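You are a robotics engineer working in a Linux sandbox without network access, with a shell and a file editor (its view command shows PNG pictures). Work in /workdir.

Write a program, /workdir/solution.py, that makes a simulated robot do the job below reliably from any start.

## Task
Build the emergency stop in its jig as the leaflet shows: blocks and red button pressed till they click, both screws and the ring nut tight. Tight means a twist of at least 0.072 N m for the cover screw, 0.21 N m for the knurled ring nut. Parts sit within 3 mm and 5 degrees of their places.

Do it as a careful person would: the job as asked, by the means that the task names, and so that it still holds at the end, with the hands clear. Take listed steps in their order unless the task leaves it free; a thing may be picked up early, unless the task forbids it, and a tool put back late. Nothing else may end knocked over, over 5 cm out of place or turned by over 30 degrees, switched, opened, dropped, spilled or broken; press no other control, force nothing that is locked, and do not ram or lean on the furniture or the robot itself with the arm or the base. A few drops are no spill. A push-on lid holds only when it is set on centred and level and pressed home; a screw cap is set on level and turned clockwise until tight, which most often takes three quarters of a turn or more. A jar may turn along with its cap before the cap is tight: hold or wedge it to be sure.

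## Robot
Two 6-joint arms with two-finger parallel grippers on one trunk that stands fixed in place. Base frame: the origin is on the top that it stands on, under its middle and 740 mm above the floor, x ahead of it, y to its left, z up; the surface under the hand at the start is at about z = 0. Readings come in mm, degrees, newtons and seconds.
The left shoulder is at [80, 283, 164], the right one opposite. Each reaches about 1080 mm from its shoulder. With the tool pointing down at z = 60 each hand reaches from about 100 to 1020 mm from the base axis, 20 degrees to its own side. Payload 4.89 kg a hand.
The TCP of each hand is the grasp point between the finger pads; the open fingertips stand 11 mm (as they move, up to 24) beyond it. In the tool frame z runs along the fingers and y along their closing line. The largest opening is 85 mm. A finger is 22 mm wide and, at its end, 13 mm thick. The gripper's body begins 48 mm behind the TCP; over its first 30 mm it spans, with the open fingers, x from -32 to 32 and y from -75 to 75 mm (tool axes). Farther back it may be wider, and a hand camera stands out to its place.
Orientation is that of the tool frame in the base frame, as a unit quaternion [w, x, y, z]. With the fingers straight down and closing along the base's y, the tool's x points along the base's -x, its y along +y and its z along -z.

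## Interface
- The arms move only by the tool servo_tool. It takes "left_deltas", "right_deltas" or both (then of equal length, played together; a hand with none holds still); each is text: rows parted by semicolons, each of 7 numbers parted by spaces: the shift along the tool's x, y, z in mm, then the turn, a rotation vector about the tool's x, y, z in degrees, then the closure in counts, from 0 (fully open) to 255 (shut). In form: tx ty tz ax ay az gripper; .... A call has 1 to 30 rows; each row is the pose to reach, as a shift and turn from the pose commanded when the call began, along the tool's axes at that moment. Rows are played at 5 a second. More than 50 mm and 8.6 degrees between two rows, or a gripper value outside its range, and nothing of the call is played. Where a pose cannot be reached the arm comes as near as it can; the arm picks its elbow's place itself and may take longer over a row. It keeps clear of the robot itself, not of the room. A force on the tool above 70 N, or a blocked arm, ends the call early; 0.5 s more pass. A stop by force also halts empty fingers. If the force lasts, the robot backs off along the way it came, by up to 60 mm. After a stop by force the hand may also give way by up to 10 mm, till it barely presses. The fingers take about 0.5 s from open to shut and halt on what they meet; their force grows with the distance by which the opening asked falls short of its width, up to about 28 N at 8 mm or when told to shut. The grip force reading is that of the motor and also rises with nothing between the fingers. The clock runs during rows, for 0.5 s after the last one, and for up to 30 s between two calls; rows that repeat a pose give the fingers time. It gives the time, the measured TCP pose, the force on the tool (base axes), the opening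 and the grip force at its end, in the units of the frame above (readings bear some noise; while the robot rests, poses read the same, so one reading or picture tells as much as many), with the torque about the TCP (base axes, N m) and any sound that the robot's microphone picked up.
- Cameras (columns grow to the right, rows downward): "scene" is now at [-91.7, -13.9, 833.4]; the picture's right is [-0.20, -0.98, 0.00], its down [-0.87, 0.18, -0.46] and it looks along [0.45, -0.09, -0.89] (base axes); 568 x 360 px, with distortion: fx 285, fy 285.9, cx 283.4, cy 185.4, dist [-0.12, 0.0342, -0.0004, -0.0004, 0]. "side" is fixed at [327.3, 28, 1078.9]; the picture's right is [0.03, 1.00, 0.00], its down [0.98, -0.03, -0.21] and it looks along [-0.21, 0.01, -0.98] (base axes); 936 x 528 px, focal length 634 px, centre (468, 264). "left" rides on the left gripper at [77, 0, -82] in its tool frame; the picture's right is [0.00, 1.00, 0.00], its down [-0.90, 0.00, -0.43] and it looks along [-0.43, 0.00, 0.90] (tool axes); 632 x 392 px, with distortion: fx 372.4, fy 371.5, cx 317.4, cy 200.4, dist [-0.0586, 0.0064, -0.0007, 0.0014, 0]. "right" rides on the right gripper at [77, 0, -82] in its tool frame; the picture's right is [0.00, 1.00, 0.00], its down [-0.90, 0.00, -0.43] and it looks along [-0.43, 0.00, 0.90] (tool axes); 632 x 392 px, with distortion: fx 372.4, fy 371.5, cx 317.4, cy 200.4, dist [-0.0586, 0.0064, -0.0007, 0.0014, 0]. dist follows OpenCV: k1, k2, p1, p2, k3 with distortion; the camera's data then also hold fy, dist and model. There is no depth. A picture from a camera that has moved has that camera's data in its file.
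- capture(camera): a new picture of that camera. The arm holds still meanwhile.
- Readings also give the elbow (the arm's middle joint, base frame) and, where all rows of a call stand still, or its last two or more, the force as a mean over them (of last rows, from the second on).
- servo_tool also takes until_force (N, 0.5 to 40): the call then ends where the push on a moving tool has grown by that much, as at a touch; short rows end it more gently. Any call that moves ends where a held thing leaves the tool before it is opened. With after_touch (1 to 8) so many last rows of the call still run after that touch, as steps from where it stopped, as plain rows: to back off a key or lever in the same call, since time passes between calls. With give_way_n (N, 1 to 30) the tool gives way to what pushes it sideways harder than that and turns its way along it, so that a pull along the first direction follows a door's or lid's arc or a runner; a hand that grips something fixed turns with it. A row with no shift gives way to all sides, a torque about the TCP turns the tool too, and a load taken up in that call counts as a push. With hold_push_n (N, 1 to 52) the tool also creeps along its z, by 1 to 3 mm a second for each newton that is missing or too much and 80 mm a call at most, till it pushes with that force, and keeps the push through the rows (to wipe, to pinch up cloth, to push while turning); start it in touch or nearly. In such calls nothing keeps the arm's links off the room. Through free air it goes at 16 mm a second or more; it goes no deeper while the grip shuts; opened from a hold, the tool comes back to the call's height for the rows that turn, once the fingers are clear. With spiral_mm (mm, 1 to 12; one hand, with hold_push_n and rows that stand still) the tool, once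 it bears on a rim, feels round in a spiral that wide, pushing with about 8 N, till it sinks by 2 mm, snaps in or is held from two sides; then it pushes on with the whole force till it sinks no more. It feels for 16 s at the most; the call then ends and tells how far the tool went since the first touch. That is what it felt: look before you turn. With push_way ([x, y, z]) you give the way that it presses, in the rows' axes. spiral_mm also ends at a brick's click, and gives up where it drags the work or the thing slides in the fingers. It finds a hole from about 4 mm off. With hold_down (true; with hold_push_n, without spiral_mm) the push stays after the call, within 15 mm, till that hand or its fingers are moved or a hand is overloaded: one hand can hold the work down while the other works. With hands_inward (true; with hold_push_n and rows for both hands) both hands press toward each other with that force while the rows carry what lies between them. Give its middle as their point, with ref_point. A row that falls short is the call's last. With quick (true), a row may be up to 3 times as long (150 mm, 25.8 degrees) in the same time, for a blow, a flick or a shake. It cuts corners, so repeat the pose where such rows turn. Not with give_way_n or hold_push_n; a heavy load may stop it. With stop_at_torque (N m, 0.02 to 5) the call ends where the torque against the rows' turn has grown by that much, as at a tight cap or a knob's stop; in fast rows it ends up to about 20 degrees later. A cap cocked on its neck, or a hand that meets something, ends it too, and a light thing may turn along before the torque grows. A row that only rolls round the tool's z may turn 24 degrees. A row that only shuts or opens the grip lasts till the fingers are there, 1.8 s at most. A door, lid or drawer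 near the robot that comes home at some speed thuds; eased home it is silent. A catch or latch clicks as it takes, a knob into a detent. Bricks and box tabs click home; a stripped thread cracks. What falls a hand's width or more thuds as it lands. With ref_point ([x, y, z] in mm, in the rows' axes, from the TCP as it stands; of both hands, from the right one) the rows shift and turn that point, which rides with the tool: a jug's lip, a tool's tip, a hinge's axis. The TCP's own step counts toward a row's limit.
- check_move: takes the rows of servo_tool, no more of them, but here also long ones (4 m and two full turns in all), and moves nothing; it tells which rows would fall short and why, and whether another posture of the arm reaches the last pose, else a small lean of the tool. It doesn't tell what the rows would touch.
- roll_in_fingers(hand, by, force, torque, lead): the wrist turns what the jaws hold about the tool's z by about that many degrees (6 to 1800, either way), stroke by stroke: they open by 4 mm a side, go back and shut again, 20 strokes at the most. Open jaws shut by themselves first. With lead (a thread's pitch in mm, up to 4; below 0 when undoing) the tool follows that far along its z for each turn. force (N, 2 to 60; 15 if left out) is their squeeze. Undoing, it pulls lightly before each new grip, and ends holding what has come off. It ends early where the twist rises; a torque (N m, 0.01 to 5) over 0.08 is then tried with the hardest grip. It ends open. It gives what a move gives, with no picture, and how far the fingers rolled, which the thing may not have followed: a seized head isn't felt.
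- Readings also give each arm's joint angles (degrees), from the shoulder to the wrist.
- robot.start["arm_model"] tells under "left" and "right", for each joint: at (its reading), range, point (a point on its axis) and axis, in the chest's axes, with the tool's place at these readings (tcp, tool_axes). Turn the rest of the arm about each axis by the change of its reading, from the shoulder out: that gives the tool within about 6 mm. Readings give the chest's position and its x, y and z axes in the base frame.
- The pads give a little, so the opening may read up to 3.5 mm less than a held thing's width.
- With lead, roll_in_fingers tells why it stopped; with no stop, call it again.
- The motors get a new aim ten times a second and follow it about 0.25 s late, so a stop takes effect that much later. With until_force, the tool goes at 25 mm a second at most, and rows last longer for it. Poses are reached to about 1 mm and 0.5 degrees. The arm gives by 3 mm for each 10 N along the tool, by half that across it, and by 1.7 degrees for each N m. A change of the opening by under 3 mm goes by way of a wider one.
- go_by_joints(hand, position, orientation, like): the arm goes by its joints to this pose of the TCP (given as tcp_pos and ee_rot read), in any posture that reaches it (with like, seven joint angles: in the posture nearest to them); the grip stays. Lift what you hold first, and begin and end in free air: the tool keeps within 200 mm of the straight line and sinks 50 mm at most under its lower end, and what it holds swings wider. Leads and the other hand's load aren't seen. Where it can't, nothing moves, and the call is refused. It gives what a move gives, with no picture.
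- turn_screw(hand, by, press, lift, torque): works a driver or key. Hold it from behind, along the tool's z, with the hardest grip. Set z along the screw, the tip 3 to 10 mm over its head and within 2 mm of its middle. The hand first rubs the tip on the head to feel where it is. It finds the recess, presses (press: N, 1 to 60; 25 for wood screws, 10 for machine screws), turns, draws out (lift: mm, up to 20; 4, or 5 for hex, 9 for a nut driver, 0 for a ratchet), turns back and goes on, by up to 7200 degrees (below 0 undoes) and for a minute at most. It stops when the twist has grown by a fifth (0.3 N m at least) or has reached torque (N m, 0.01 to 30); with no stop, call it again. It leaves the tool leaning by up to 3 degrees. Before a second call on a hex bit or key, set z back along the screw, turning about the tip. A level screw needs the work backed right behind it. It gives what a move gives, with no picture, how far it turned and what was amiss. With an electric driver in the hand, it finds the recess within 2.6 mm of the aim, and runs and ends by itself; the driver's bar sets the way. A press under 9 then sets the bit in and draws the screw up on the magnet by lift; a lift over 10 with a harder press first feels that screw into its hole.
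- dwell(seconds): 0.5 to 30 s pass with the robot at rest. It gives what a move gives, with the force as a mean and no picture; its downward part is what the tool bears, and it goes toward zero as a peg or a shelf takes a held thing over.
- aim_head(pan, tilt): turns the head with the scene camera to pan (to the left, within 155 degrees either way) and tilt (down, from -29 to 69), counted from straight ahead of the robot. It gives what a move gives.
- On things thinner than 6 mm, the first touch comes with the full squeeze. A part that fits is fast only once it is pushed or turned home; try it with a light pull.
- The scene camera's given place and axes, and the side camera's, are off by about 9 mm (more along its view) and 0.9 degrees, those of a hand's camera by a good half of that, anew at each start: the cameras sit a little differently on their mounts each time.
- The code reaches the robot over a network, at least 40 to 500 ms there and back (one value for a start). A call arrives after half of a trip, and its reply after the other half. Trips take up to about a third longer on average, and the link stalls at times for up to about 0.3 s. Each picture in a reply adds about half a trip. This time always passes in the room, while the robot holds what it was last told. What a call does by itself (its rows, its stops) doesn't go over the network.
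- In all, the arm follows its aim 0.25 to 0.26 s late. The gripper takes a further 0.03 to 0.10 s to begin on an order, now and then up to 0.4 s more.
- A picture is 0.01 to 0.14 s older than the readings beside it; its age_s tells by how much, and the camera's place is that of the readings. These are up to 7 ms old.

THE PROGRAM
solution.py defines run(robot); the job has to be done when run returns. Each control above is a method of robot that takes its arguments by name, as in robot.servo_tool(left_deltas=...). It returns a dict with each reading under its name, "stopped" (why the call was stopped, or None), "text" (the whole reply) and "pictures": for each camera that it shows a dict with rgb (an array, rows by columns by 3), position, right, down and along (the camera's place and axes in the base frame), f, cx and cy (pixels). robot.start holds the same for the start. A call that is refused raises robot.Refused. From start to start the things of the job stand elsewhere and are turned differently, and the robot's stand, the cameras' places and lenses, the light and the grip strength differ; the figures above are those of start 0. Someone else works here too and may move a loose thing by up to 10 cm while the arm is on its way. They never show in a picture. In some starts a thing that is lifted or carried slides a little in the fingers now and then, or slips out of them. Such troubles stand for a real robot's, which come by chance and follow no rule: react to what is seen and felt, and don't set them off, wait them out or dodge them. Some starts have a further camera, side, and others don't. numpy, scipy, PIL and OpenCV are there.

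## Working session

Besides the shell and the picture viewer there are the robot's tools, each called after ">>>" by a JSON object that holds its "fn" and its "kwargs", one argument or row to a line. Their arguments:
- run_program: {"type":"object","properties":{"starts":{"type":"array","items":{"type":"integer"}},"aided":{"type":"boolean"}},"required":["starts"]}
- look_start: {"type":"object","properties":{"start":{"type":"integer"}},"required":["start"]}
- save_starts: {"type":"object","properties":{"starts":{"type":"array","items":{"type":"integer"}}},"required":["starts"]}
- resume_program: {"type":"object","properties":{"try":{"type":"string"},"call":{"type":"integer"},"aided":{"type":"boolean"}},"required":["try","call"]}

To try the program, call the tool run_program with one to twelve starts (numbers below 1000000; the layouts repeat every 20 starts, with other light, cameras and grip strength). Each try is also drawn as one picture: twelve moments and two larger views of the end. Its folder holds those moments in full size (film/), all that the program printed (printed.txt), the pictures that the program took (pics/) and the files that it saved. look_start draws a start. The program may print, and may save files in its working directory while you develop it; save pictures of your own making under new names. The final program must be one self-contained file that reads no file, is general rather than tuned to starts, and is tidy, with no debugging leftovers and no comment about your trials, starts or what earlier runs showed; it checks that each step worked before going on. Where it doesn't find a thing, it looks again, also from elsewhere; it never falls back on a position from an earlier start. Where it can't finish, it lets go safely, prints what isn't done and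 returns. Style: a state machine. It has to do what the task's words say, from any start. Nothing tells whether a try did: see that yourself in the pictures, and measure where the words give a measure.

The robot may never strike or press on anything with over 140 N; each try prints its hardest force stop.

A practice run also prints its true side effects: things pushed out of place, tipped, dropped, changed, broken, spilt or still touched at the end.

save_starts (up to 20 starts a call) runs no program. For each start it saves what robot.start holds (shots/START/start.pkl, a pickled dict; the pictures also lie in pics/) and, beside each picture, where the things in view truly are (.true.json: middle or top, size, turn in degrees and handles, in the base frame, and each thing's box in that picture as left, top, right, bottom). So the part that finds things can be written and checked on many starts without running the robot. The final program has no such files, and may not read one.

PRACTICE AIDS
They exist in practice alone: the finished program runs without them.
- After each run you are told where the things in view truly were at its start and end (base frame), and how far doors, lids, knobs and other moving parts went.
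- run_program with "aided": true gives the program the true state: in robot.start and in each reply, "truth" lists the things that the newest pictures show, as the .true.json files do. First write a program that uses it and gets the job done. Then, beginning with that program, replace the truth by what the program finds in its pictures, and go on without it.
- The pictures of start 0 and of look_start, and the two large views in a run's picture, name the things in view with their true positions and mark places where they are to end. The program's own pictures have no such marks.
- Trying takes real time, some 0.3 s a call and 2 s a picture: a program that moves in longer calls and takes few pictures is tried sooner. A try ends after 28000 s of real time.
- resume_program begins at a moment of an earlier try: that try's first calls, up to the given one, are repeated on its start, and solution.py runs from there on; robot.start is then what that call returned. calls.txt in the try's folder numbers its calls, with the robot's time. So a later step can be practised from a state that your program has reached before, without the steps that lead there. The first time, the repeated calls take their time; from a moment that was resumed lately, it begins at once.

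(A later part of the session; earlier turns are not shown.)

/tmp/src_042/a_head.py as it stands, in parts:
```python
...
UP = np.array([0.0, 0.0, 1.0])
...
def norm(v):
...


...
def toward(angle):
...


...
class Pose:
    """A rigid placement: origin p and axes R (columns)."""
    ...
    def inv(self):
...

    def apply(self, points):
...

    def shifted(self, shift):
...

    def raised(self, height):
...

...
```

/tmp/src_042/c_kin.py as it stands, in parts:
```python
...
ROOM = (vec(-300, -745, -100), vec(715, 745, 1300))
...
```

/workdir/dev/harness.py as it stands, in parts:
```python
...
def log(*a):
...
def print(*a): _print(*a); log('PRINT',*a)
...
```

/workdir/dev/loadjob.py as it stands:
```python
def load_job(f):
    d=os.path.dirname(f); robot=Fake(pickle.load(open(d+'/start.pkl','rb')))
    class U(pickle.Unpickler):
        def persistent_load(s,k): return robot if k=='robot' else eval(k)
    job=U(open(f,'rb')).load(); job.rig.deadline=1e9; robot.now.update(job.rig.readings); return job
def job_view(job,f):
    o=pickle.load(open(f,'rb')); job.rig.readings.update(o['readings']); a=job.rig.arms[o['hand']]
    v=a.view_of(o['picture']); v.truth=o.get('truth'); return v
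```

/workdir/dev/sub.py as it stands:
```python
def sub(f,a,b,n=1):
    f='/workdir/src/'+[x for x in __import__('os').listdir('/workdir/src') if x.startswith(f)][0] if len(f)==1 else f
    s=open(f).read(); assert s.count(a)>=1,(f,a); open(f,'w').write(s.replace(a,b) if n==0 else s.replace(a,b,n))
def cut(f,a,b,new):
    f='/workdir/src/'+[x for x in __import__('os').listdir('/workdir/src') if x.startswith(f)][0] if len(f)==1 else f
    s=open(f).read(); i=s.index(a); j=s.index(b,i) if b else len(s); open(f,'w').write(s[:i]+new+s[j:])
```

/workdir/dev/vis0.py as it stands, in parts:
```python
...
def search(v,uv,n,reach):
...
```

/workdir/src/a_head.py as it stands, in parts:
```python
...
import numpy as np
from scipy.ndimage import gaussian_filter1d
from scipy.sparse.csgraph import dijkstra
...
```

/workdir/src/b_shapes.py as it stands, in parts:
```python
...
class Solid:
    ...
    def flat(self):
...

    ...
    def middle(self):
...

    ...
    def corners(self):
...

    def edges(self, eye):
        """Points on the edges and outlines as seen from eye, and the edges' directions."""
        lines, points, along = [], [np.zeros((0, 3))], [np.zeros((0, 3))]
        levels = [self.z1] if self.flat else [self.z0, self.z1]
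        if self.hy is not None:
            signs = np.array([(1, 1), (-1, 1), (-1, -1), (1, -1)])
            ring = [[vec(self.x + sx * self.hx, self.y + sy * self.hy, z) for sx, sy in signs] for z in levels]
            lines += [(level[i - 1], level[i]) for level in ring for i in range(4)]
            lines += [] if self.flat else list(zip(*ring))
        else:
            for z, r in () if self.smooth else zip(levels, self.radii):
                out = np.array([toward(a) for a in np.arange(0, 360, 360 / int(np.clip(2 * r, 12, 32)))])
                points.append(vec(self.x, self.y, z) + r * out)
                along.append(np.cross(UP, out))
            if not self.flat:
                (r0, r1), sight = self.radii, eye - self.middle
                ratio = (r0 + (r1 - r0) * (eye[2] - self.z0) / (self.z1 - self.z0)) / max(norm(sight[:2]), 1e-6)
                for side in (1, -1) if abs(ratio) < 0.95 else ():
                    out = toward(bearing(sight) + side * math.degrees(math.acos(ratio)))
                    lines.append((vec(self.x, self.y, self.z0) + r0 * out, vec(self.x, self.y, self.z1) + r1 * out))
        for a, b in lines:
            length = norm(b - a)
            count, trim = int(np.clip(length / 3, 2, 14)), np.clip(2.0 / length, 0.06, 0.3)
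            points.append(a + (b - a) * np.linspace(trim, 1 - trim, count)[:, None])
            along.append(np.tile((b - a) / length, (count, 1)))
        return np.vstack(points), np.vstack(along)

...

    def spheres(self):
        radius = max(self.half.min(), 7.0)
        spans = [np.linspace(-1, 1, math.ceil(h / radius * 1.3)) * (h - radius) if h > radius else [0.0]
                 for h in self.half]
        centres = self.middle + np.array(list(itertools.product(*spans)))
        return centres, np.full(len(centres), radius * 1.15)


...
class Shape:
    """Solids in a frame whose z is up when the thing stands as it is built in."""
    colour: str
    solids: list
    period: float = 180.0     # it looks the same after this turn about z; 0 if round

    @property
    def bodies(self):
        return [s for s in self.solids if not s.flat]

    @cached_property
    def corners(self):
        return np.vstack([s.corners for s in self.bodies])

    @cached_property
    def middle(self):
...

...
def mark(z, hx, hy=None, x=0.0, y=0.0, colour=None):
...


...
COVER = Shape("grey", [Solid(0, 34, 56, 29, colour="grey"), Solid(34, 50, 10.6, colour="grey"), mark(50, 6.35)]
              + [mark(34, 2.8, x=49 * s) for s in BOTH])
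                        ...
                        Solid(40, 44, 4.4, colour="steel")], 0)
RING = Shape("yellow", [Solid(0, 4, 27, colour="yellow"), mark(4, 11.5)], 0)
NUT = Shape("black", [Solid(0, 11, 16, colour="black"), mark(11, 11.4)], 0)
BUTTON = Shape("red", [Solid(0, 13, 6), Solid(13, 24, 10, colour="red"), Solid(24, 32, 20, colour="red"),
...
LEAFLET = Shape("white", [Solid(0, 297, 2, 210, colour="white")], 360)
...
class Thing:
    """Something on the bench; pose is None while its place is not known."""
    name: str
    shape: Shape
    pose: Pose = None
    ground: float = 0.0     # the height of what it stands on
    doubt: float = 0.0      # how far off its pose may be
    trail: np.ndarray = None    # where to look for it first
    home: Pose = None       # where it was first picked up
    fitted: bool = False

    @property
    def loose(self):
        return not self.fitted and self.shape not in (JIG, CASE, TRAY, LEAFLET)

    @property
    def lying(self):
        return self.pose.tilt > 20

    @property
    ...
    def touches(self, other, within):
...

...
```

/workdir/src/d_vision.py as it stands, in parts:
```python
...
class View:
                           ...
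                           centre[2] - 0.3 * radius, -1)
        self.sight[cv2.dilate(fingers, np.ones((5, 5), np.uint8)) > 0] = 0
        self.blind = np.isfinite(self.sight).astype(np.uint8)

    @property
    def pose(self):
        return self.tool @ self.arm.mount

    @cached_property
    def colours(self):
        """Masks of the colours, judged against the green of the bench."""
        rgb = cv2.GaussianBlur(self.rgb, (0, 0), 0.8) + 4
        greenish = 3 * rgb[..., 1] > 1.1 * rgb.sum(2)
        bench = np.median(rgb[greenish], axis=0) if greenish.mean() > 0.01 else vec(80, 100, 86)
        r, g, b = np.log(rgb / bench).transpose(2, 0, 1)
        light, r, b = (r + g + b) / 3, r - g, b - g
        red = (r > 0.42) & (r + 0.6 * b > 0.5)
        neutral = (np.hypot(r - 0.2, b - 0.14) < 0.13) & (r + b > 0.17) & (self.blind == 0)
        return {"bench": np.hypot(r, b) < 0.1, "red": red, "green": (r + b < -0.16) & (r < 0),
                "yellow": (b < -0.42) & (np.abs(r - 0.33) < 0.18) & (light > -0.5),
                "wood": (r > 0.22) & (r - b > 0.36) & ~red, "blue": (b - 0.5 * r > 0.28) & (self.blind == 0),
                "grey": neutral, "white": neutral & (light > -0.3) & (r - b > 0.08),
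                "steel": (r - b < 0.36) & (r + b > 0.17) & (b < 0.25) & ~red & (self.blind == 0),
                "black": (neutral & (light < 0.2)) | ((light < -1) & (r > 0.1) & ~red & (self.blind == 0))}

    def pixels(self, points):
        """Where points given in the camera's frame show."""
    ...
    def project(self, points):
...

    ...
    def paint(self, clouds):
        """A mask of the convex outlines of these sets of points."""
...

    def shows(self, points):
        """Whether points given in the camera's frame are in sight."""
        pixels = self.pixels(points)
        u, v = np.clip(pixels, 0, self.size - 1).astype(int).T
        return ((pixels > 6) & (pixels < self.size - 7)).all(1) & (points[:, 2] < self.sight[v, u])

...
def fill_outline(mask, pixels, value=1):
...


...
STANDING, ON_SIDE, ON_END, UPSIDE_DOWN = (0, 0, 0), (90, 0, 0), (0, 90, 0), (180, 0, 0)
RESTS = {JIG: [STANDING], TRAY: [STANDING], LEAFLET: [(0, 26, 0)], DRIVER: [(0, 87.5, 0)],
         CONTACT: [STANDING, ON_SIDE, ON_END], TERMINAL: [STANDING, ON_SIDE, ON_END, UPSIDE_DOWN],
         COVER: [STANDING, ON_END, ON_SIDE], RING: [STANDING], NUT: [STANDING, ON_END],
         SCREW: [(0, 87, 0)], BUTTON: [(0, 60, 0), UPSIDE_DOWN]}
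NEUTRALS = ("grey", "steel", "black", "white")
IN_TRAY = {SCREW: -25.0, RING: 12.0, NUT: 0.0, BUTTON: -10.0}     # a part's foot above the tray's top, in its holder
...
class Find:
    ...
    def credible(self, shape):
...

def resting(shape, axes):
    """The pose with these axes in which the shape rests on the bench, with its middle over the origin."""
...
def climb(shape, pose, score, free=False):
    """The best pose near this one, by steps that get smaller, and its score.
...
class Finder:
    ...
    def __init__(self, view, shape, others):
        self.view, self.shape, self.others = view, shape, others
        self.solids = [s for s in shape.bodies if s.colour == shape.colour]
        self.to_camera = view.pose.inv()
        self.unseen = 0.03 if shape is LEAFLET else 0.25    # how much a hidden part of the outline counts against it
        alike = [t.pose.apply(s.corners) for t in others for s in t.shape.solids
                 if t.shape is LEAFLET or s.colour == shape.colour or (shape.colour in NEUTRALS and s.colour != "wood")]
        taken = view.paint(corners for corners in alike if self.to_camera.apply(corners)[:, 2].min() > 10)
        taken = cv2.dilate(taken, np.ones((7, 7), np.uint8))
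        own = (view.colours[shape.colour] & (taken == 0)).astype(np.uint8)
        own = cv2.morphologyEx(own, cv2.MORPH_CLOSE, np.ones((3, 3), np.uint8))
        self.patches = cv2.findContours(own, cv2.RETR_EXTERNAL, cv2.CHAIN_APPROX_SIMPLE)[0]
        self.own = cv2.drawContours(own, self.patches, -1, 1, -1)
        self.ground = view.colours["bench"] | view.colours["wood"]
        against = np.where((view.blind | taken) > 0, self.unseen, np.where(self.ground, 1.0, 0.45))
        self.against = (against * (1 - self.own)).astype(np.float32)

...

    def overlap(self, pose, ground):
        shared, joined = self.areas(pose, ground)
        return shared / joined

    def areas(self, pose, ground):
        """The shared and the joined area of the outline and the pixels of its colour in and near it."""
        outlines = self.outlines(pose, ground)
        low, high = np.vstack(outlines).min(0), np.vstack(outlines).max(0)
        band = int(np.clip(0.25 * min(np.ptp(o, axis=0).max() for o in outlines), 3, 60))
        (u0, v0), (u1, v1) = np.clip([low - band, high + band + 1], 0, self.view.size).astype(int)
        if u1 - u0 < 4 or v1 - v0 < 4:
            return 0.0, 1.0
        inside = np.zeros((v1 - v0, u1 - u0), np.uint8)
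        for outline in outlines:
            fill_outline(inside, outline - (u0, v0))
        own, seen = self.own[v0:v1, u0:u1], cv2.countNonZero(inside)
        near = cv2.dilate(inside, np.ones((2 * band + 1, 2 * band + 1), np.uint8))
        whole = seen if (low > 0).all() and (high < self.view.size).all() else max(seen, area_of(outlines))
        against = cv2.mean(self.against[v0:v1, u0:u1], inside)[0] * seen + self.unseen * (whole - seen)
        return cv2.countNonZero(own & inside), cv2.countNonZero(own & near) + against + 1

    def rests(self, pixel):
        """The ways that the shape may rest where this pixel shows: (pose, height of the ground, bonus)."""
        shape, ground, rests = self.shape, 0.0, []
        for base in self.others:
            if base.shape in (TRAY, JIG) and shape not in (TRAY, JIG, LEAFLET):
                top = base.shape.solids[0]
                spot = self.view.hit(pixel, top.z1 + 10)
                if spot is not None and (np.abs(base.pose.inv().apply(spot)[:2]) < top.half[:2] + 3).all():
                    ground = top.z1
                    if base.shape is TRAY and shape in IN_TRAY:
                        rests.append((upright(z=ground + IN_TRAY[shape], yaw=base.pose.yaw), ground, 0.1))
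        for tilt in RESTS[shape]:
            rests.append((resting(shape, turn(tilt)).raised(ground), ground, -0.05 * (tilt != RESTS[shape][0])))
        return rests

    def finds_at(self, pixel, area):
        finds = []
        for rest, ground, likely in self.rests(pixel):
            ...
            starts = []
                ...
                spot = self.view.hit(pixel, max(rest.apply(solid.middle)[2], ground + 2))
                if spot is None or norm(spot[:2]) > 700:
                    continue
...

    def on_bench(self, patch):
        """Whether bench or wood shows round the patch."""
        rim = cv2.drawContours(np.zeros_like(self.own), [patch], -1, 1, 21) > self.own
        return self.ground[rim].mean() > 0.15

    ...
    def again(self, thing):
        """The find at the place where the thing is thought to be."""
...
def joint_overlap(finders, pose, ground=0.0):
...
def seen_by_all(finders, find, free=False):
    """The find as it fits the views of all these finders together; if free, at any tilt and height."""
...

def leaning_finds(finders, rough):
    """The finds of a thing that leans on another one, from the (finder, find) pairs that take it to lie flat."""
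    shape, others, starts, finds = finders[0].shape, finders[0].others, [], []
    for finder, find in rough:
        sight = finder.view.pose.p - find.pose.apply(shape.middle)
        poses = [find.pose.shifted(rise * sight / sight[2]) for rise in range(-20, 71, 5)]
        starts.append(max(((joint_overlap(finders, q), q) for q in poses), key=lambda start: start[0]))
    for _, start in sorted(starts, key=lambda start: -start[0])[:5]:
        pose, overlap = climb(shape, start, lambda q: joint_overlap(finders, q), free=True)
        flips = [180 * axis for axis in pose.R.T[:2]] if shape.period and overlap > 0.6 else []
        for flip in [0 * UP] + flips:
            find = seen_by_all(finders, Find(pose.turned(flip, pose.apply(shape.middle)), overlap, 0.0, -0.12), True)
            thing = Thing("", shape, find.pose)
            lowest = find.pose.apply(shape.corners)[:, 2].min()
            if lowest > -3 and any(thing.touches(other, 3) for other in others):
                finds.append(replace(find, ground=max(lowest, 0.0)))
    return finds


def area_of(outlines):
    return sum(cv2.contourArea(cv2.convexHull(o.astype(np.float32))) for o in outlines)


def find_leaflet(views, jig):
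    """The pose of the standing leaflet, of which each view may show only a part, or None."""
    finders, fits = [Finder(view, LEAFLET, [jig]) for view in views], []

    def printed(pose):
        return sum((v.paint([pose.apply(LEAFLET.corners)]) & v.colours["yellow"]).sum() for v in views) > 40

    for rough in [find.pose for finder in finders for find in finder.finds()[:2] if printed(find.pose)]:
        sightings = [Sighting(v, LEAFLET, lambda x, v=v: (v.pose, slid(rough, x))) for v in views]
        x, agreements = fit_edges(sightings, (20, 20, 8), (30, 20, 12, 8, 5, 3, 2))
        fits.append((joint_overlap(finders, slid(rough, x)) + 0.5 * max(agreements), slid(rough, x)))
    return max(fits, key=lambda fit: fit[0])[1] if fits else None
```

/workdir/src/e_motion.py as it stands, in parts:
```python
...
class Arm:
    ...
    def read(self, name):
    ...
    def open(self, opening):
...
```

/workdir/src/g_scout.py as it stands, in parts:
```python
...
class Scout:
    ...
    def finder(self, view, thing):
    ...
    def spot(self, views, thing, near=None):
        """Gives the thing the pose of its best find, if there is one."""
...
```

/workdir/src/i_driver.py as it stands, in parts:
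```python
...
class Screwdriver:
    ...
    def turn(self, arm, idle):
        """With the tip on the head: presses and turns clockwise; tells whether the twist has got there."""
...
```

View /workdir/v/a.png

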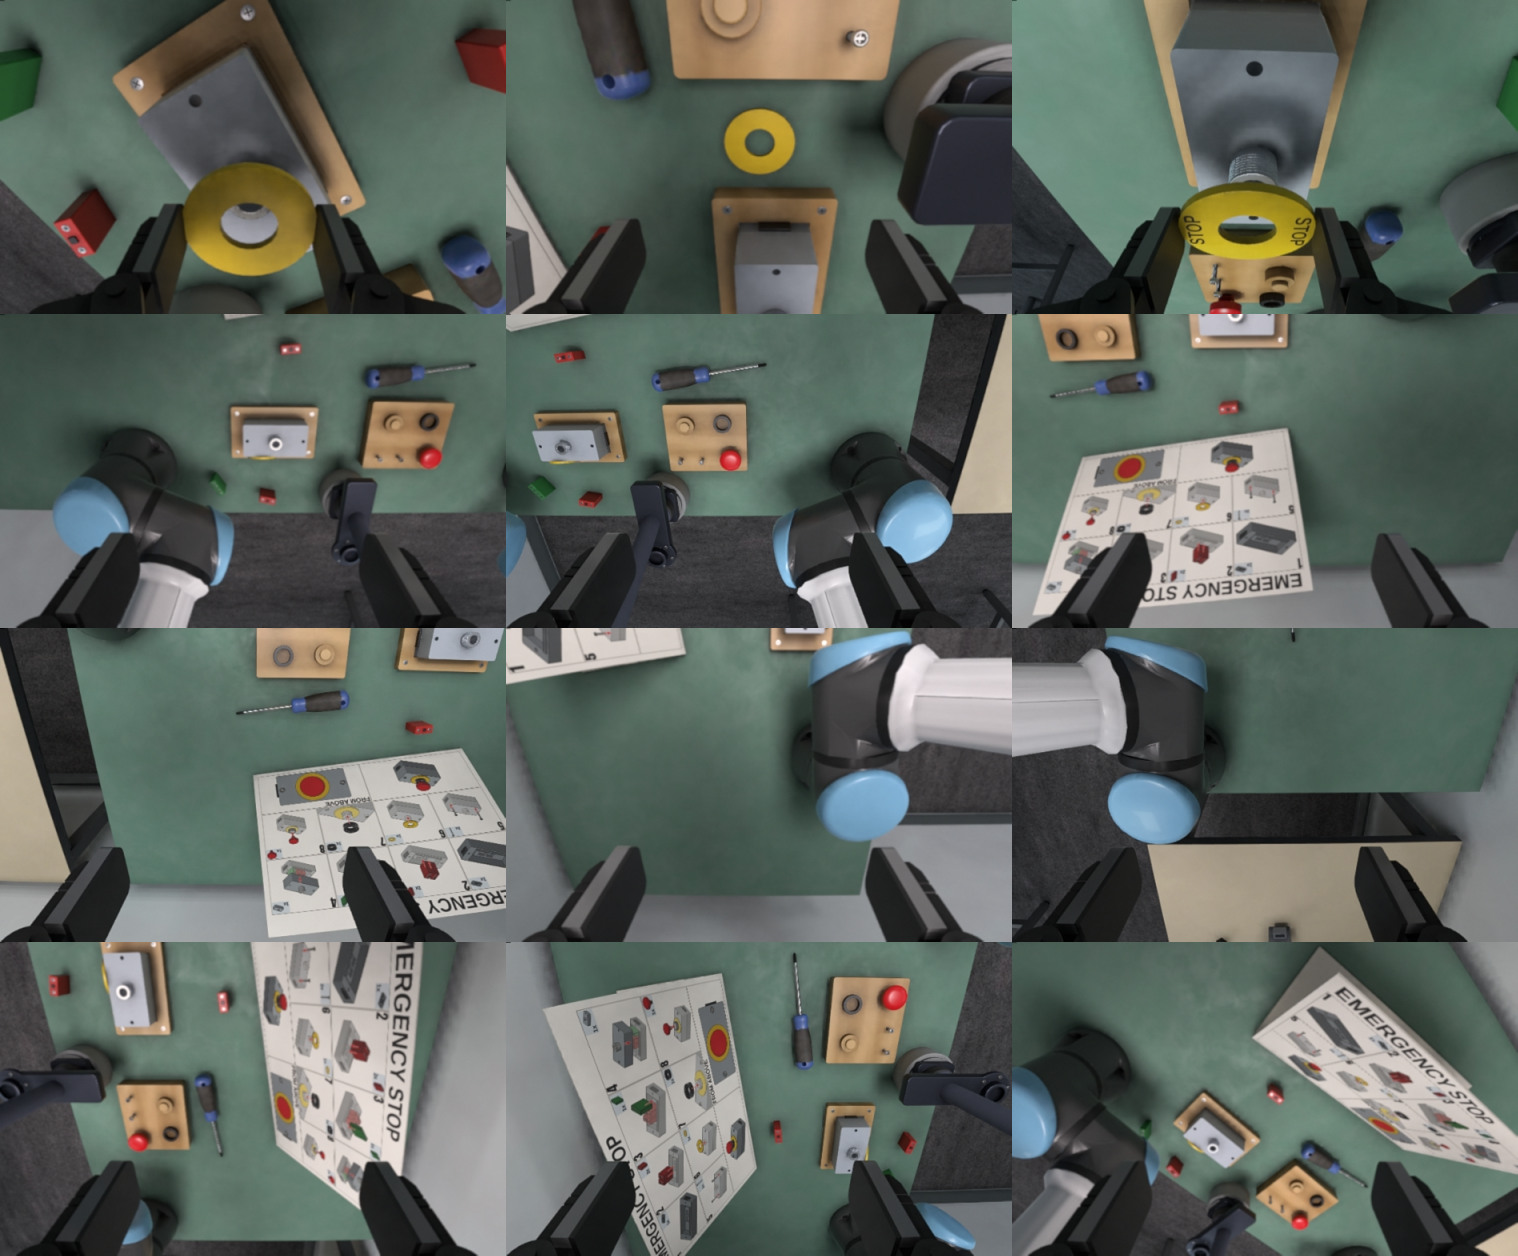

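```bash
cd /workdir && cp -r src /tmp/src_043 && cat > /tmp/e8.py <<'EOF'
exec(open('/workdir/dev/sub.py').read())
# ---------------- shapes
sub('b','''    period: float = 180.0     # it looks the same after this turn about z; 0 if round
''','''    period: float = 180.0       # it looks the same after this turn about z; 0 if round
    two_faced: bool = False     # its outline is the same upside down
''')
sub('b','''    def edges(self, eye):
        """The edge points that the shape itself''','''    @cached_property
    def cloud(self):
        """Points that fill it."""
        return np.vstack([s.cloud() for s in self.bodies])

    def turned_over(self, pose):
        return pose.turned(180 * pose.R[:, 0], pose.apply(self.middle))

    def edges(self, eye):
        """The edge points that the shape itself''')
sub('b','''    def spheres(self):
        radius = max''','''    def section(self, z):
        """Its outline at this height."""
        low, high = self.corners[self.corners[:, 2] == self.z0], self.corners[self.corners[:, 2] == self.z1]
        return low + (high - low) * (z - self.z0) / (self.z1 - self.z0)

    def cloud(self):
        spans = [np.linspace(-h, h, math.ceil(h / 1.5) + 1) for h in self.half]
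        if self.hy is not None:
            return self.middle + np.array(list(itertools.product(*spans)))
        rims = np.vstack([self.section(z) for z in self.middle[2] + spans[2]])
        return np.vstack([rims * (share, share, 1) for share in np.linspace(0.3, 1, math.ceil(self.hx / 4))[::-1]])

    def spheres(self):
        radius = max''')
sub('b','mark(4, 11.5)], 0)','mark(4, 11.5)], 0, two_faced=True)')
sub('b','mark(11, 11.4)], 0)','mark(11, 11.4)], 0, two_faced=True)')
sub('b','''    fitted: bool = False
''','''    fitted: bool = False
    rough: bool = False     # its pose is no more than a guess
''')
# ---------------- vision
sub('d','''    def shows(self, points):''','''    def relief(self, things):
        """For each pixel: the height at which its ray meets one of these upright things."""
        heights = np.zeros(self.rgb.shape[:2], np.float32)
        sections = [t.pose.apply(s.section(z)) for t in things for s in t.shape.bodies
                    for z in np.linspace(s.z0, s.z1, math.ceil((s.z1 - s.z0) / 4) + 1)]
        for section in sorted(sections, key=lambda points: points[0, 2]):
            if self.pose.inv().apply(section)[:, 2].min() > 10:
                fill_outline(heights, self.project(section), section[0, 2])
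        return heights

    def shows(self, points):''')
sub('d','''         COVER: [STANDING, ON_END, ON_SIDE], RING''','''         COVER: [STANDING, ON_END, ON_SIDE, (160, 0, 0)], RING''') if 0 else None
sub('d','''NEUTRALS = (''','''ATTITUDES = Rotation.random(160, 0).as_matrix()
NEUTRALS = (''')
sub('d','''        taken = view.paint(corners for corners in alike if self.to_camera.apply(corners)[:, 2].min() > 10)
''','''        taken = view.paint(corners for corners in alike if self.to_camera.apply(corners)[:, 2].min() > 10)
        self.relief = view.relief([t for t in others if not t.loose and t.shape is not LEAFLET])
        for thing in others:
            if shape is NUT and thing.fitted and thing.shape in (COVER, RING):      # it stands out on their tops
                taken[np.abs(self.relief - thing.pose.p[2] - thing.shape.solids[0].z1) < 0.1] = 0
''')
sub('d','''        against = cv2.mean(self.against[v0:v1, u0:u1], inside)[0] * seen + self.unseen * (whole - seen)
''','''        against, hidden = self.against[v0:v1, u0:u1], self.relief[v0:v1, u0:u1] > self.height(pose, ground)
        against = cv2.mean(np.where(hidden, 0.2 * against, against), inside)[0] * seen + self.unseen * (whole - seen)
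''')
sub('d','''    def overlap(self, pose, ground):
        shared''','''    def height(self, pose, ground):
        """What is higher than this on a ray hides the shape."""
        return max(pose.apply(self.shape.middle)[2], ground) + 6

    def overlap(self, pose, ground):
        shared''')
sub('d','''        for tilt in RESTS[shape]:
            rests.append((resting(shape, turn(tilt)).raised(ground), ground, -0.05 * (tilt != RESTS[shape][0])))
        return rests
''','''        behind = float(self.relief[int(pixel[1]), int(pixel[0])])
        for z, tilt in itertools.product([ground] + [behind] * (behind > max(ground, 20) + 5), RESTS[shape]):
            rests.append((resting(shape, turn(tilt)).raised(z), z, -0.05 * (tilt != RESTS[shape][0] or z > ground)))
        return rests
''')
sub('d','''                if spot is None or norm(spot[:2]) > 700:''','''                if spot is None or norm(spot[:2]) > 700 or spot[0] < ROOM[0][0]:''')
sub('d','''        """Whether bench or wood shows round the patch."""''','''        """Whether the bench or a fixed thing on it shows round the patch."""''')
sub('d','''        return self.ground[rim].mean() > 0.15''','''        return (self.ground | (self.relief > 0))[rim].mean() > 0.15''')
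cut('d','def leaning_finds','def area_of','''def leaning_finds(finders, rough):
    """The finds of a thing that leans on another one, from the (finder, find) pairs that take it to lie flat."""
    shape, others, finds = finders[0].shape, finders[0].others, []

    def overlap(pose):
        return joint_overlap(finders, pose)

    def lifted(finder, find):
        sight = finder.view.pose.p - find.pose.apply(shape.middle)
        return max((find.pose.shifted(rise * sight / sight[2]) for rise in range(-40, 71, 5)), key=overlap)

    starts = sorted(itertools.starmap(lifted, rough), key=overlap, reverse=True)[:4]
    turned = [Pose(q.apply(shape.middle) - axes @ shape.middle, axes) for q in starts[:1] for axes in ATTITUDES]
    for start in starts + sorted(turned, key=overlap, reverse=True)[:4]:
        pose, shared = climb(shape, start, overlap, free=True)
        flips = [180 * axis for axis in pose.R.T[:2]] if shape.period and shared > 0.6 else []
        for flip in [0 * UP] + flips:
            find = seen_by_all(finders, Find(pose.turned(flip, pose.apply(shape.middle)), shared, 0.0, -0.12), True)
            thing = Thing("", shape, find.pose)
            lowest = find.pose.apply(shape.corners)[:, 2].min()
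            if lowest > -3 and (lowest < 3 or any(thing.touches(other, 3) for other in others)):
                finds.append(replace(find, ground=max(lowest, 0.0)))
    return finds


def lettered(view, ring):
    """Whether the lettering shows on the face of the legend ring (at this pose) that the camera sees."""
    z = 4.0 * (ring.inv().apply(view.pose.p)[2] > 2)
    points = view.pose.inv().apply(ring.apply([r * toward(a) + z * UP for r in (16, 18, 20, 22) for a in range(360)]))
    u, v = np.round(view.pixels(points)).astype(int).T
    light = view.rgb[..., :2].sum(2)[np.clip(v, 0, view.size[1] - 1).astype(int), np.clip(u, 0, view.size[0] - 1).astype(int)]
    light = light.reshape(4, 360)
    dark = light < 0.75 * median_filter(light, (1, 61), mode="wrap")
    return dark.ravel()[view.shows(points)].mean()


''')
sub('a','import gaussian_filter1d','import gaussian_filter1d, median_filter')
EOF
python3 /tmp/e8.py && cat > dev/cases.py <<'EOF'
# all examine calls of aided runs, with the truth
exec(open('/workdir/dev/lib.py').read()); exec(open('/workdir/dev/loadjob.py').read())
NAMES={'contact':'contact block','terminal':'terminal block','cover':'switch cover','screwdriver':'driver','screw':'cover screw','ring nut':'nut','legend':'legend','button':'button'}
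def cases(pattern):
    for f in sorted(glob.glob(f'/workdir/runs/{pattern}/log.txt')):
        d=os.path.dirname(f); pics=[]; call=0; step=None
        for l in open(f):
            m=re.match(r'STEP (\w+) call (\d+)',l)
            if m and os.path.exists(f'{d}/job_{int(m[2]):04d}_{m[1]}.pkl'): step=f'{d}/job_{int(m[2]):04d}_{m[1]}.pkl'
            m=re.search(r'pic (p\d+)',l)
            if m: pics.append(f'{d}/{m[1]}.pkl')
            m=re.match(r' spot (.*) \(array\(\[(.*)\]\), (\S+), (\S+)\)',l)
            if m: spot=(np.array(m[2].split(','),float),float(m[3]),float(m[4])); pics=[]
            m=re.match(r' examine (.*?) (None|\[)',l)
            if m and step and len(pics)==3: yield dict(job=step,name=m[1],pics=pics,spot=spot,old=l.strip()[:90])
            if m: pics=[]
def thing_of(job,name): return job.driver if name=='screwdriver' else job.parts[name]
def true_of(views,name,near):
    key=next(v for k,v in NAMES.items() if k in name)
    C=[t for v in views for t in (v.truth or []) if key in t['name']]
    return min(C,key=lambda t:norm(np.array(t['centre'])-near)) if C else None
def prepare(c):
    job=load_job(c['job']); thing=thing_of(job,c['name'])
    for a in job.rig.arms.values(): a.load=None
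    views=[job_view(job,p) for p in c['pics']]
    p,yaw,tilt=c['spot']; rest=resting(thing.shape,turn(yaw*UP)@turn((0,tilt,0))); thing.pose=rest.shifted(p-rest.apply(thing.shape.middle)); thing.fitted=False
    return job,thing,views
EOF
python3 - <<'EOF'
exec(open('/workdir/dev/cases.py').read())
C=list(cases('0[34]*'))
print(len(C)); print(Counter((c['job'].split('/')[3],c['name']) for c in C))
EOF
```

```text
206
Counter({('043_start19', 'cover'): 30, ('043_start5', 'legend ring'): 30, ('042_start209', 'screwdriver'): 25, ('043_start2', 'red button'): 14, ('043_start17', 'ring nut'): 12, ('040_start18', 'terminal block'): 11, ('040_start108', 'screwdriver'): 8, ('040_start2', 'second screw'): 8, ('039_start16', 'second screw'): 7, ('042_start205', 'legend ring'): 5, ('043_start11', 'cover'): 4, ('043_start3', 'red button'): 4, ('039_start8', 'first screw'): 3, ('043_start11', 'red button'): 3, ('039_start14', 'first screw'): 2, ('043_start3', 'cover'): 2, ('043_start3', 'legend ring'): 2, ('043_start8', 'cover'): 2, ('039_start13', 'cover'): 1, ('039_start15', 'ring nut'): 1, ('039_start16', 'first contact block'): 1, ('040_start103', 'second contact block'): 1, ('040_start103', 'screwdriver'): 1, ('040_start103', 'ring nut'): 1, ('040_start11', 'screwdriver'): 1, ('040_start16', 'first contact block'): 1, ('040_start8', 'screwdriver'): 1, ('042_start204', 'ring nut'): 1, ('042_start205', 'screwdriver'): 1, ('042_start207', 'ring nut'): 1, ('042_start208', 'screwdriver'): 1, ('042_start208', 'ring nut'): 1, ('042_start210', 'screwdriver'): 1, ('042_start211', 'screwdriver'): 1, ('043_start0', 'cover'): 1, ('043_start0', 'legend ring'): 1, ('043_start0', 'ring nut'): 1, ('043_start0', 'red button'): 1, ('043_start11', 'legend ring'): 1, ('043_start12', 'cover'): 1, ('043_start12',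 'legend ring'): 1, ('043_start14', 'cover'): 1, ('043_start14', 'legend ring'): 1, ('043_start16', 'cover'): 1, ('043_start16', 'red button'): 1, ('043_start17', 'cover'): 1, ('043_start17', 'legend ring'): 1, ('043_start2', 'cover'): 1, ('043_start2', 'ring nut'): 1, ('043_start8', 'ring nut'): 1, ('043_start9', 'cover'): 1, ('043_start9', 'red button'): 1})
```

```bash
cd /workdir && export OMP_NUM_THREADS=1 OPENBLAS_NUM_THREADS=1 && cat > /tmp/t4.py <<'EOF'
exec(open('/workdir/dev/cases.py').read())
C=list(cases('0[34]*')); seen=Counter(); part=int(sys.argv[1]); out=[]
for c in C:
    key=(c['job'].split('/')[3],c['name']); seen[key]+=1
    if seen[key]<=3: out.append(c)
for c in out[part::2]:
    try: job,thing,views=prepare(c)
    except Exception as e: print('skip',c['job'],e); continue
    t=time.time(); finders=[job.scout.finder(v,thing) for v in views]
    middle,shape=thing.middle,thing.shape
    rough=[(fd,f) for fd in finders for f in fd.finds(middle,110)+[fd.again(thing)] if f.overlap>0.4 and norm(f.pose.apply(shape.middle)-middle)<70]
    flat=[replace(f,pose=f.pose.turned(yaw*UP,f.pose.apply(shape.middle)),likely=min(f.likely,0)) for _,f in rough if f.overlap>0.6 for yaw in range(0,360,90 if shape.period and f.pose.tilt>5 else 360)]
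    A=sorted([seen_by_all(finders,f) for f in flat],key=lambda f:-f.score); B=sorted(leaning_finds(finders,rough),key=lambda f:-f.score)
    T=true_of(views,c['name'],middle)
    def d(F):
        if not F: return '-'
        f=F[0]; m=f.pose.apply(shape.middle); return f"{'C' if f.credible(shape) else ' '} o{f.overlap:.2f} a{f.agreement:.2f} t{f.pose.tilt:3.0f} z{m[2]:3.0f}"+(f" e{norm(m-T['centre']):4.0f}" if T else '')
    print(f"{c['job'].split('/')[3][:3]}_{c['job'].split('/')[3][9:]:3} {c['name'][-10:]:10} {c['pics'][0][-8:-4]} old {'None' if 'None' in c['old'] else 'ok  '} | {d(A):32}| {d(B):32}| {T and (T.get('tilt'),T['centre'][2])} {time.time()-t:.0f}s",flush=True)
EOF
(python3 /tmp/t4.py 0 > /tmp/o0 2>&1 & python3 /tmp/t4.py 1 > /tmp/o1 2>&1; wait); cat /tmp/o0 /tmp/o1 | sort -k2,2 -k1,1 | cut -c1-170
```

```text
040_2   cond screw p046 old None | -                               | -                               | (0, 46.0) 3s
040_2   cond screw p050 old None | -                               | -                               | (0, 46.0) 3s
040_2   cond screw p053 old None | -                               |   o0.56 a0.45 t 92 z  4 e 394   | (0, 46.0) 3s
043_0   cover      p018 old ok   | C o0.98 a0.75 t  0 z 25 e   0   | C o0.98 a0.76 t  0 z 25 e   0   | (0, 25.0) 17s
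043_2   cover      p018 old ok   | C o0.97 a0.81 t  0 z 25 e   1   | C o0.98 a0.82 t  0 z 25 e   1   | (0, 25.0) 15s
043_3   cover      p018 old ok   | C o0.98 a0.78 t  0 z 25 e   0   | C o0.98 a0.79 t  0 z 25 e   1   | (0, 25.0) 14s
043_3   cover      p023 old ok   | C o0.97 a0.74 t  0 z 25 e   0   | C o0.98 a0.74 t  0 z 25 e   0   | (0, 25.0) 20s
043_8   cover      p019 old ok   | C o0.97 a0.73 t  0 z 25 e   1   | C o0.98 a0.79 t  0 z 26 e   1   | (0, 25.0) 19s
043_8   cover      p029 old ok   |   o0.75 a0.32 t  0 z 43 e  11   |   o0.58 a0.36 t100 z 34 e  20   | (12, 54.0) 15s
043_9   cover      p018 old ok   | C o0.98 a0.78 t  0 z 25 e   1   | C o0.98 a0.78 t  0 z 25 e   1   | (0, 25.0) 14s
040_8   crewdriver p037 old ok   | C o0.76 a0.47 t 88 z 14 e   3   | C o0.76 a0.53 t 87 z 13 e   3   | (0, 15.0) 12s
043_0   egend ring p028 old ok   | C o0.93 a0.86 t  0 z 66 e   0   | C o0.93 a0.86 t  0 z 66 e   0   | (0, 66.0) 5s
043_3   egend ring p035 old ok   | C o0.97 a0.84 t  0 z 66 e   1   | C o0.97 a0.84 t  0 z 66 e   1   | (0, 66.0) 4s
043_3   egend ring p045 old ok   |   o0.82 a0.22 t  0 z 82 e   4   | C o0.98 a0.82 t 30 z 79 e   1   | (29, 79.0) 7s
043_5   egend ring p022 old ok   | C o0.95 a0.87 t  0 z 44 e   0   | -                               | (0, 44.0) 5s
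043_5   egend ring p029 old None |   o0.53 a0.48 t  0 z 20 e  57   |   o0.73 a0.45 t136 z 57 e  21   | (25, 77.0) 6s
043_5   egend ring p034 old None |   o0.39 a0.17 t  0 z 20 e  57   |   o0.52 a0.84 t 25 z 78 e   1   | (25, 77.0) 4s
039_8   irst screw p038 old None | -                               | -                               | (86, 33.0) 5s
039_8   irst screw p047 old None |   o0.36 a0.33 t 87 z  4 e 257   | -                               | (0, 27.0) 4s
039_8   irst screw p050 old None | -                               |   o0.61 a0.41 t 90 z  2 e 270   | (0, 27.0) 4s
043_0   red button p050 old ok   | C o0.93 a0.73 t180 z 18 e   1   | C o0.94 a0.86 t179 z 19 e   1   | (180, 18.0) 12s
043_2   red button p038 old None |   o0.93 a0.52 t 60 z 14 e   1   | C o0.96 a0.68 t 54 z 14 e   0   | (57, 14.0) 9s
043_2   red button p060 old None |   o0.92 a0.53 t 60 z 14 e   1   | C o0.96 a0.72 t 55 z 14 e   0   | (57, 14.0) 10s
043_2   red button p073 old None |   o0.93 a0.53 t 60 z 14 e   1   | C o0.96 a0.66 t 55 z 14 e   1   | (57, 14.0) 11s
043_3   red button p060 old ok   |   o0.90 a0.50 t 60 z 14 e   2   | C o0.95 a0.66 t 54 z 14 e   0   | (57, 14.0) 9s
043_3   red button p098 old ok   |   o0.90 a0.53 t 60 z 14 e   1   | C o0.95 a0.64 t 54 z 14 e   0   | (57, 14.0) 9s
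043_3   red button p102 old None |   o0.89 a0.49 t 60 z 14 e   1   | C o0.94 a0.65 t 52 z 14 e   1   | (57, 14.0) 9s
043_9   red button p031 old ok   |   o0.92 a0.52 t180 z 18 e   0   | C o0.95 a0.70 t179 z 20 e   2   | (180, 18.0) 10s
043_0   ring nut   p039 old ok   | C o0.86 a0.84 t  0 z  5 e   1   | C o0.85 a0.83 t  2 z  5 e   1   | (0, 6.0) 7s
043_2   ring nut   p029 old ok   | -                               |   o0.54 a0.88 t  1 z 36 e   1   | (180, 36.0) 5s
043_8   ring nut   p040 old ok   | C o0.89 a0.89 t  0 z  6 e   1   | C o0.89 a0.88 t  1 z  6 e   1   | (180, 6.0) 7s
039_16  cond screw p062 old None |   o0.43 a0.45 t 87 z  4         | -                               | None 5s
039_16  cond screw p065 old None | -                               |   o0.58 a0.43 t 93 z  8         | None 4s
039_16  cond screw p068 old None | -                               | -                               | None 4s
039_13  cover      p027 old ok   | C o0.98 a0.76 t  0 z 25 e   0   | C o0.98 a0.76 t  0 z 25 e   0   | (0, 25.0) 20s
043_11  cover      p019 old None |   o0.70 a0.31 t  0 z 25 e 208   | -                               | (0, 25.0) 8s
043_11  cover      p023 old ok   | C o0.97 a0.80 t  0 z 25 e   0   | C o0.97 a0.80 t  0 z 25 e   0   | (0, 25.0) 18s
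043_11  cover      p028 old ok   | C o0.95 a0.76 t 90 z 29 e   1   | C o0.95 a0.75 t 90 z 29 e   1   | (90, 29.0) 20s
043_12  cover      p018 old ok   | C o0.98 a0.78 t  0 z 25 e   0   | C o0.98 a0.77 t  0 z 25 e   0   | (0, 25.0) 17s
043_14  cover      p022 old ok   |   o0.83 a0.26 t  0 z 25 e   8   | C o0.97 a0.73 t 20 z 34 e   1   | (19, 33.0) 22s
043_16  cover      p018 old ok   | C o0.96 a0.78 t  0 z 25 e   1   | C o0.96 a0.81 t  0 z 25 e   1   | (0, 25.0) 17s
043_17  cover      p023 old ok   |   o0.88 a0.30 t  0 z 25 e  14   | C o0.97 a0.86 t 15 z 39 e   0   | (16, 39.0) 24s
043_19  cover      p026 old None |   o0.91 a0.35 t  0 z 25 e   9   | C o0.98 a0.80 t  9 z 34 e   1   | (9, 34.0) 19s
043_19  cover      p035 old None |   o0.91 a0.34 t  0 z 25 e   9   | C o0.98 a0.84 t  9 z 35 e   1   | (9, 34.0) 18s
043_19  cover      p048 old None |   o0.74 a0.24 t  0 z 25 e 845   | -                               | (9, 34.0) 11s
040_11  crewdriver p034 old ok   | C o0.81 a0.44 t 88 z 14 e   3   | C o0.80 a0.50 t 87 z 14 e   3   | (22, 15.0) 11s
043_11  egend ring p053 old ok   |   o0.40 a0.26 t  0 z 20 e  35   |   o0.65 a0.39 t115 z 29 e  19   | (76, 45.0) 6s
043_12  egend ring p033 old ok   | C o0.98 a0.86 t  0 z  2 e   0   | C o0.98 a0.87 t  0 z  2 e   0   | (180, 2.0) 4s
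043_14  egend ring p031 old ok   | C o0.98 a0.83 t  0 z  2 e   0   | C o0.98 a0.85 t  0 z  2 e   1   | (180, 2.0) 4s
043_17  egend ring p031 old ok   |   o0.50 a0.45 t  0 z 20 e  59   | C o0.97 a0.88 t 26 z 77 e   0   | (25, 77.0) 7s
040_18  inal block p025 old None |   o0.74 a0.44 t 90 z 37 e   3   | C o0.80 a0.73 t 24 z 39 e   0   | (23, 39.0) 19s
040_18  inal block p029 old None |   o0.72 a0.44 t180 z 38 e   6   | C o0.72 a0.76 t 24 z 39 e   1   | (23, 39.0) 18s
040_18  inal block p044 old None |   o0.66 a0.45 t 90 z 37 e   4   | C o0.71 a0.75 t 25 z 39 e   0   | (23, 39.0) 18s
039_14  irst screw p037 old None | -                               | -                               | (86, 33.0) 7s
039_14  irst screw p069 old None | -                               | -                               | (86, 33.0) 7s
043_11  red button p068 old ok   | C o0.92 a0.63 t 60 z 14 e   1   | C o0.95 a0.67 t 55 z 14 e   0   | (57, 14.0) 14s
043_11  red button p105 old ok   | C o0.92 a0.62 t 60 z 14 e   1   | C o0.95 a0.67 t 55 z 14 e   0   | (57, 14.0) 13s
043_11  red button p141 old ok   | C o0.91 a0.60 t 60 z 14 e   1   | C o0.95 a0.67 t 55 z 14 e   0   | (57, 14.0) 10s
043_16  red button p031 old ok   | C o0.93 a0.58 t180 z 18 e   0   | C o0.96 a0.73 t179 z 20 e   2   | (180, 18.0) 10s
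039_15  ring nut   p044 old ok   | C o0.80 a0.80 t  0 z  5 e   1   | C o0.80 a0.83 t  1 z  5 e   1   | (0, 6.0) 8s
043_17  ring nut   p069 old None | -                               |   o0.46 a0.40 t  6 z  6 e 425   | (8, 71.0) 2s
043_17  ring nut   p072 old None | -                               | -                               | (8, 71.0) 0s
043_17  ring nut   p117 old None | -                               | -                               | (8, 71.0) 3s
039_16  tact block p018 old ok   | C o0.96 a0.87 t  0 z 21 e   1   | C o0.97 a0.88 t  1 z 21 e   1   | (0, 21.0) 11s
040_16  tact block p018 old ok   | C o0.97 a0.77 t 90 z  7 e   0   | C o0.97 a0.77 t 90 z  7 e   0   | (90, 7.0) 14s
040_103 crewdriver p047 old ok   | C o0.76 a0.36 t 88 z 14 e   2   | C o0.81 a0.43 t 93 z 18 e   5   | (179, 14.0) 13s
040_108 crewdriver p045 old ok   | C o0.77 a0.49 t 88 z 14 e   2   | C o0.77 a0.55 t 87 z 13 e   2   | (0, 15.0) 12s
040_108 crewdriver p054 old None |   o0.67 a0.21 t 88 z 14 e 106   |   o0.72 a0.18 t 92 z 16 e 104   | (0, 15.0) 11s
040_108 crewdriver p058 old None | C o0.79 a0.46 t 88 z 14 e   1   | C o0.79 a0.52 t 86 z 13 e   2   | (0, 15.0) 11s
042_205 crewdriver p036 old ok   | C o0.79 a0.45 t 88 z 14         | C o0.78 a0.53 t 88 z 12         | None 13s
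042_208 crewdriver p047 old ok   | C o0.73 a0.46 t 88 z 14         | C o0.73 a0.49 t 87 z 14         | None 9s
042_209 crewdriver p041 old None |   o0.66 a0.29 t 88 z 32         | C o0.77 a0.52 t 77 z 25         | None 11s
042_209 crewdriver p046 old None |   o0.69 a0.26 t 88 z 32         | C o0.79 a0.58 t 77 z 26         | None 10s
042_209 crewdriver p049 old None |   o0.51 a0.19 t 88 z 32         |   o0.72 a0.17 t102 z 47         | None 9s
042_210 crewdriver p034 old ok   | C o0.80 a0.44 t 88 z 14         | C o0.80 a0.48 t 87 z 13         | None 8s
042_211 crewdriver p035 old ok   | C o0.80 a0.50 t 88 z 14         | C o0.81 a0.49 t 87 z 13         | None 10s
042_205 egend ring p058 old None |   o0.83 a0.39 t  0 z  2         | C o0.97 a0.87 t 22 z 12         | None 6s
042_205 egend ring p072 old None |   o0.84 a0.34 t  0 z  2         | C o0.97 a0.93 t 22 z 12         | None 6s
042_205 egend ring p094 old None |   o0.83 a0.36 t  0 z  2         | C o0.97 a0.92 t 22 z 12         | None 7s
040_103 ring nut   p066 old ok   | C o0.79 a0.73 t  0 z  5 e   1   | C o0.79 a0.72 t  2 z  5 e   1   | (0, 6.0) 6s
042_204 ring nut   p019 old ok   |   o0.56 a0.45 t  0 z 36         | -                               | None 6s
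042_207 ring nut   p050 old ok   | C o0.91 a0.78 t  0 z  6         | C o0.92 a0.85 t  1 z  5         | None 7s
042_208 ring nut   p055 old ok   | C o0.89 a0.88 t  0 z  6         | C o0.89 a0.90 t  0 z  6         | None 8s
040_103 tact block p021 old ok   | C o0.93 a0.72 t  0 z 21 e   0   | C o0.93 a0.69 t  1 z 21 e   0   | (0, 21.0) 14s
```

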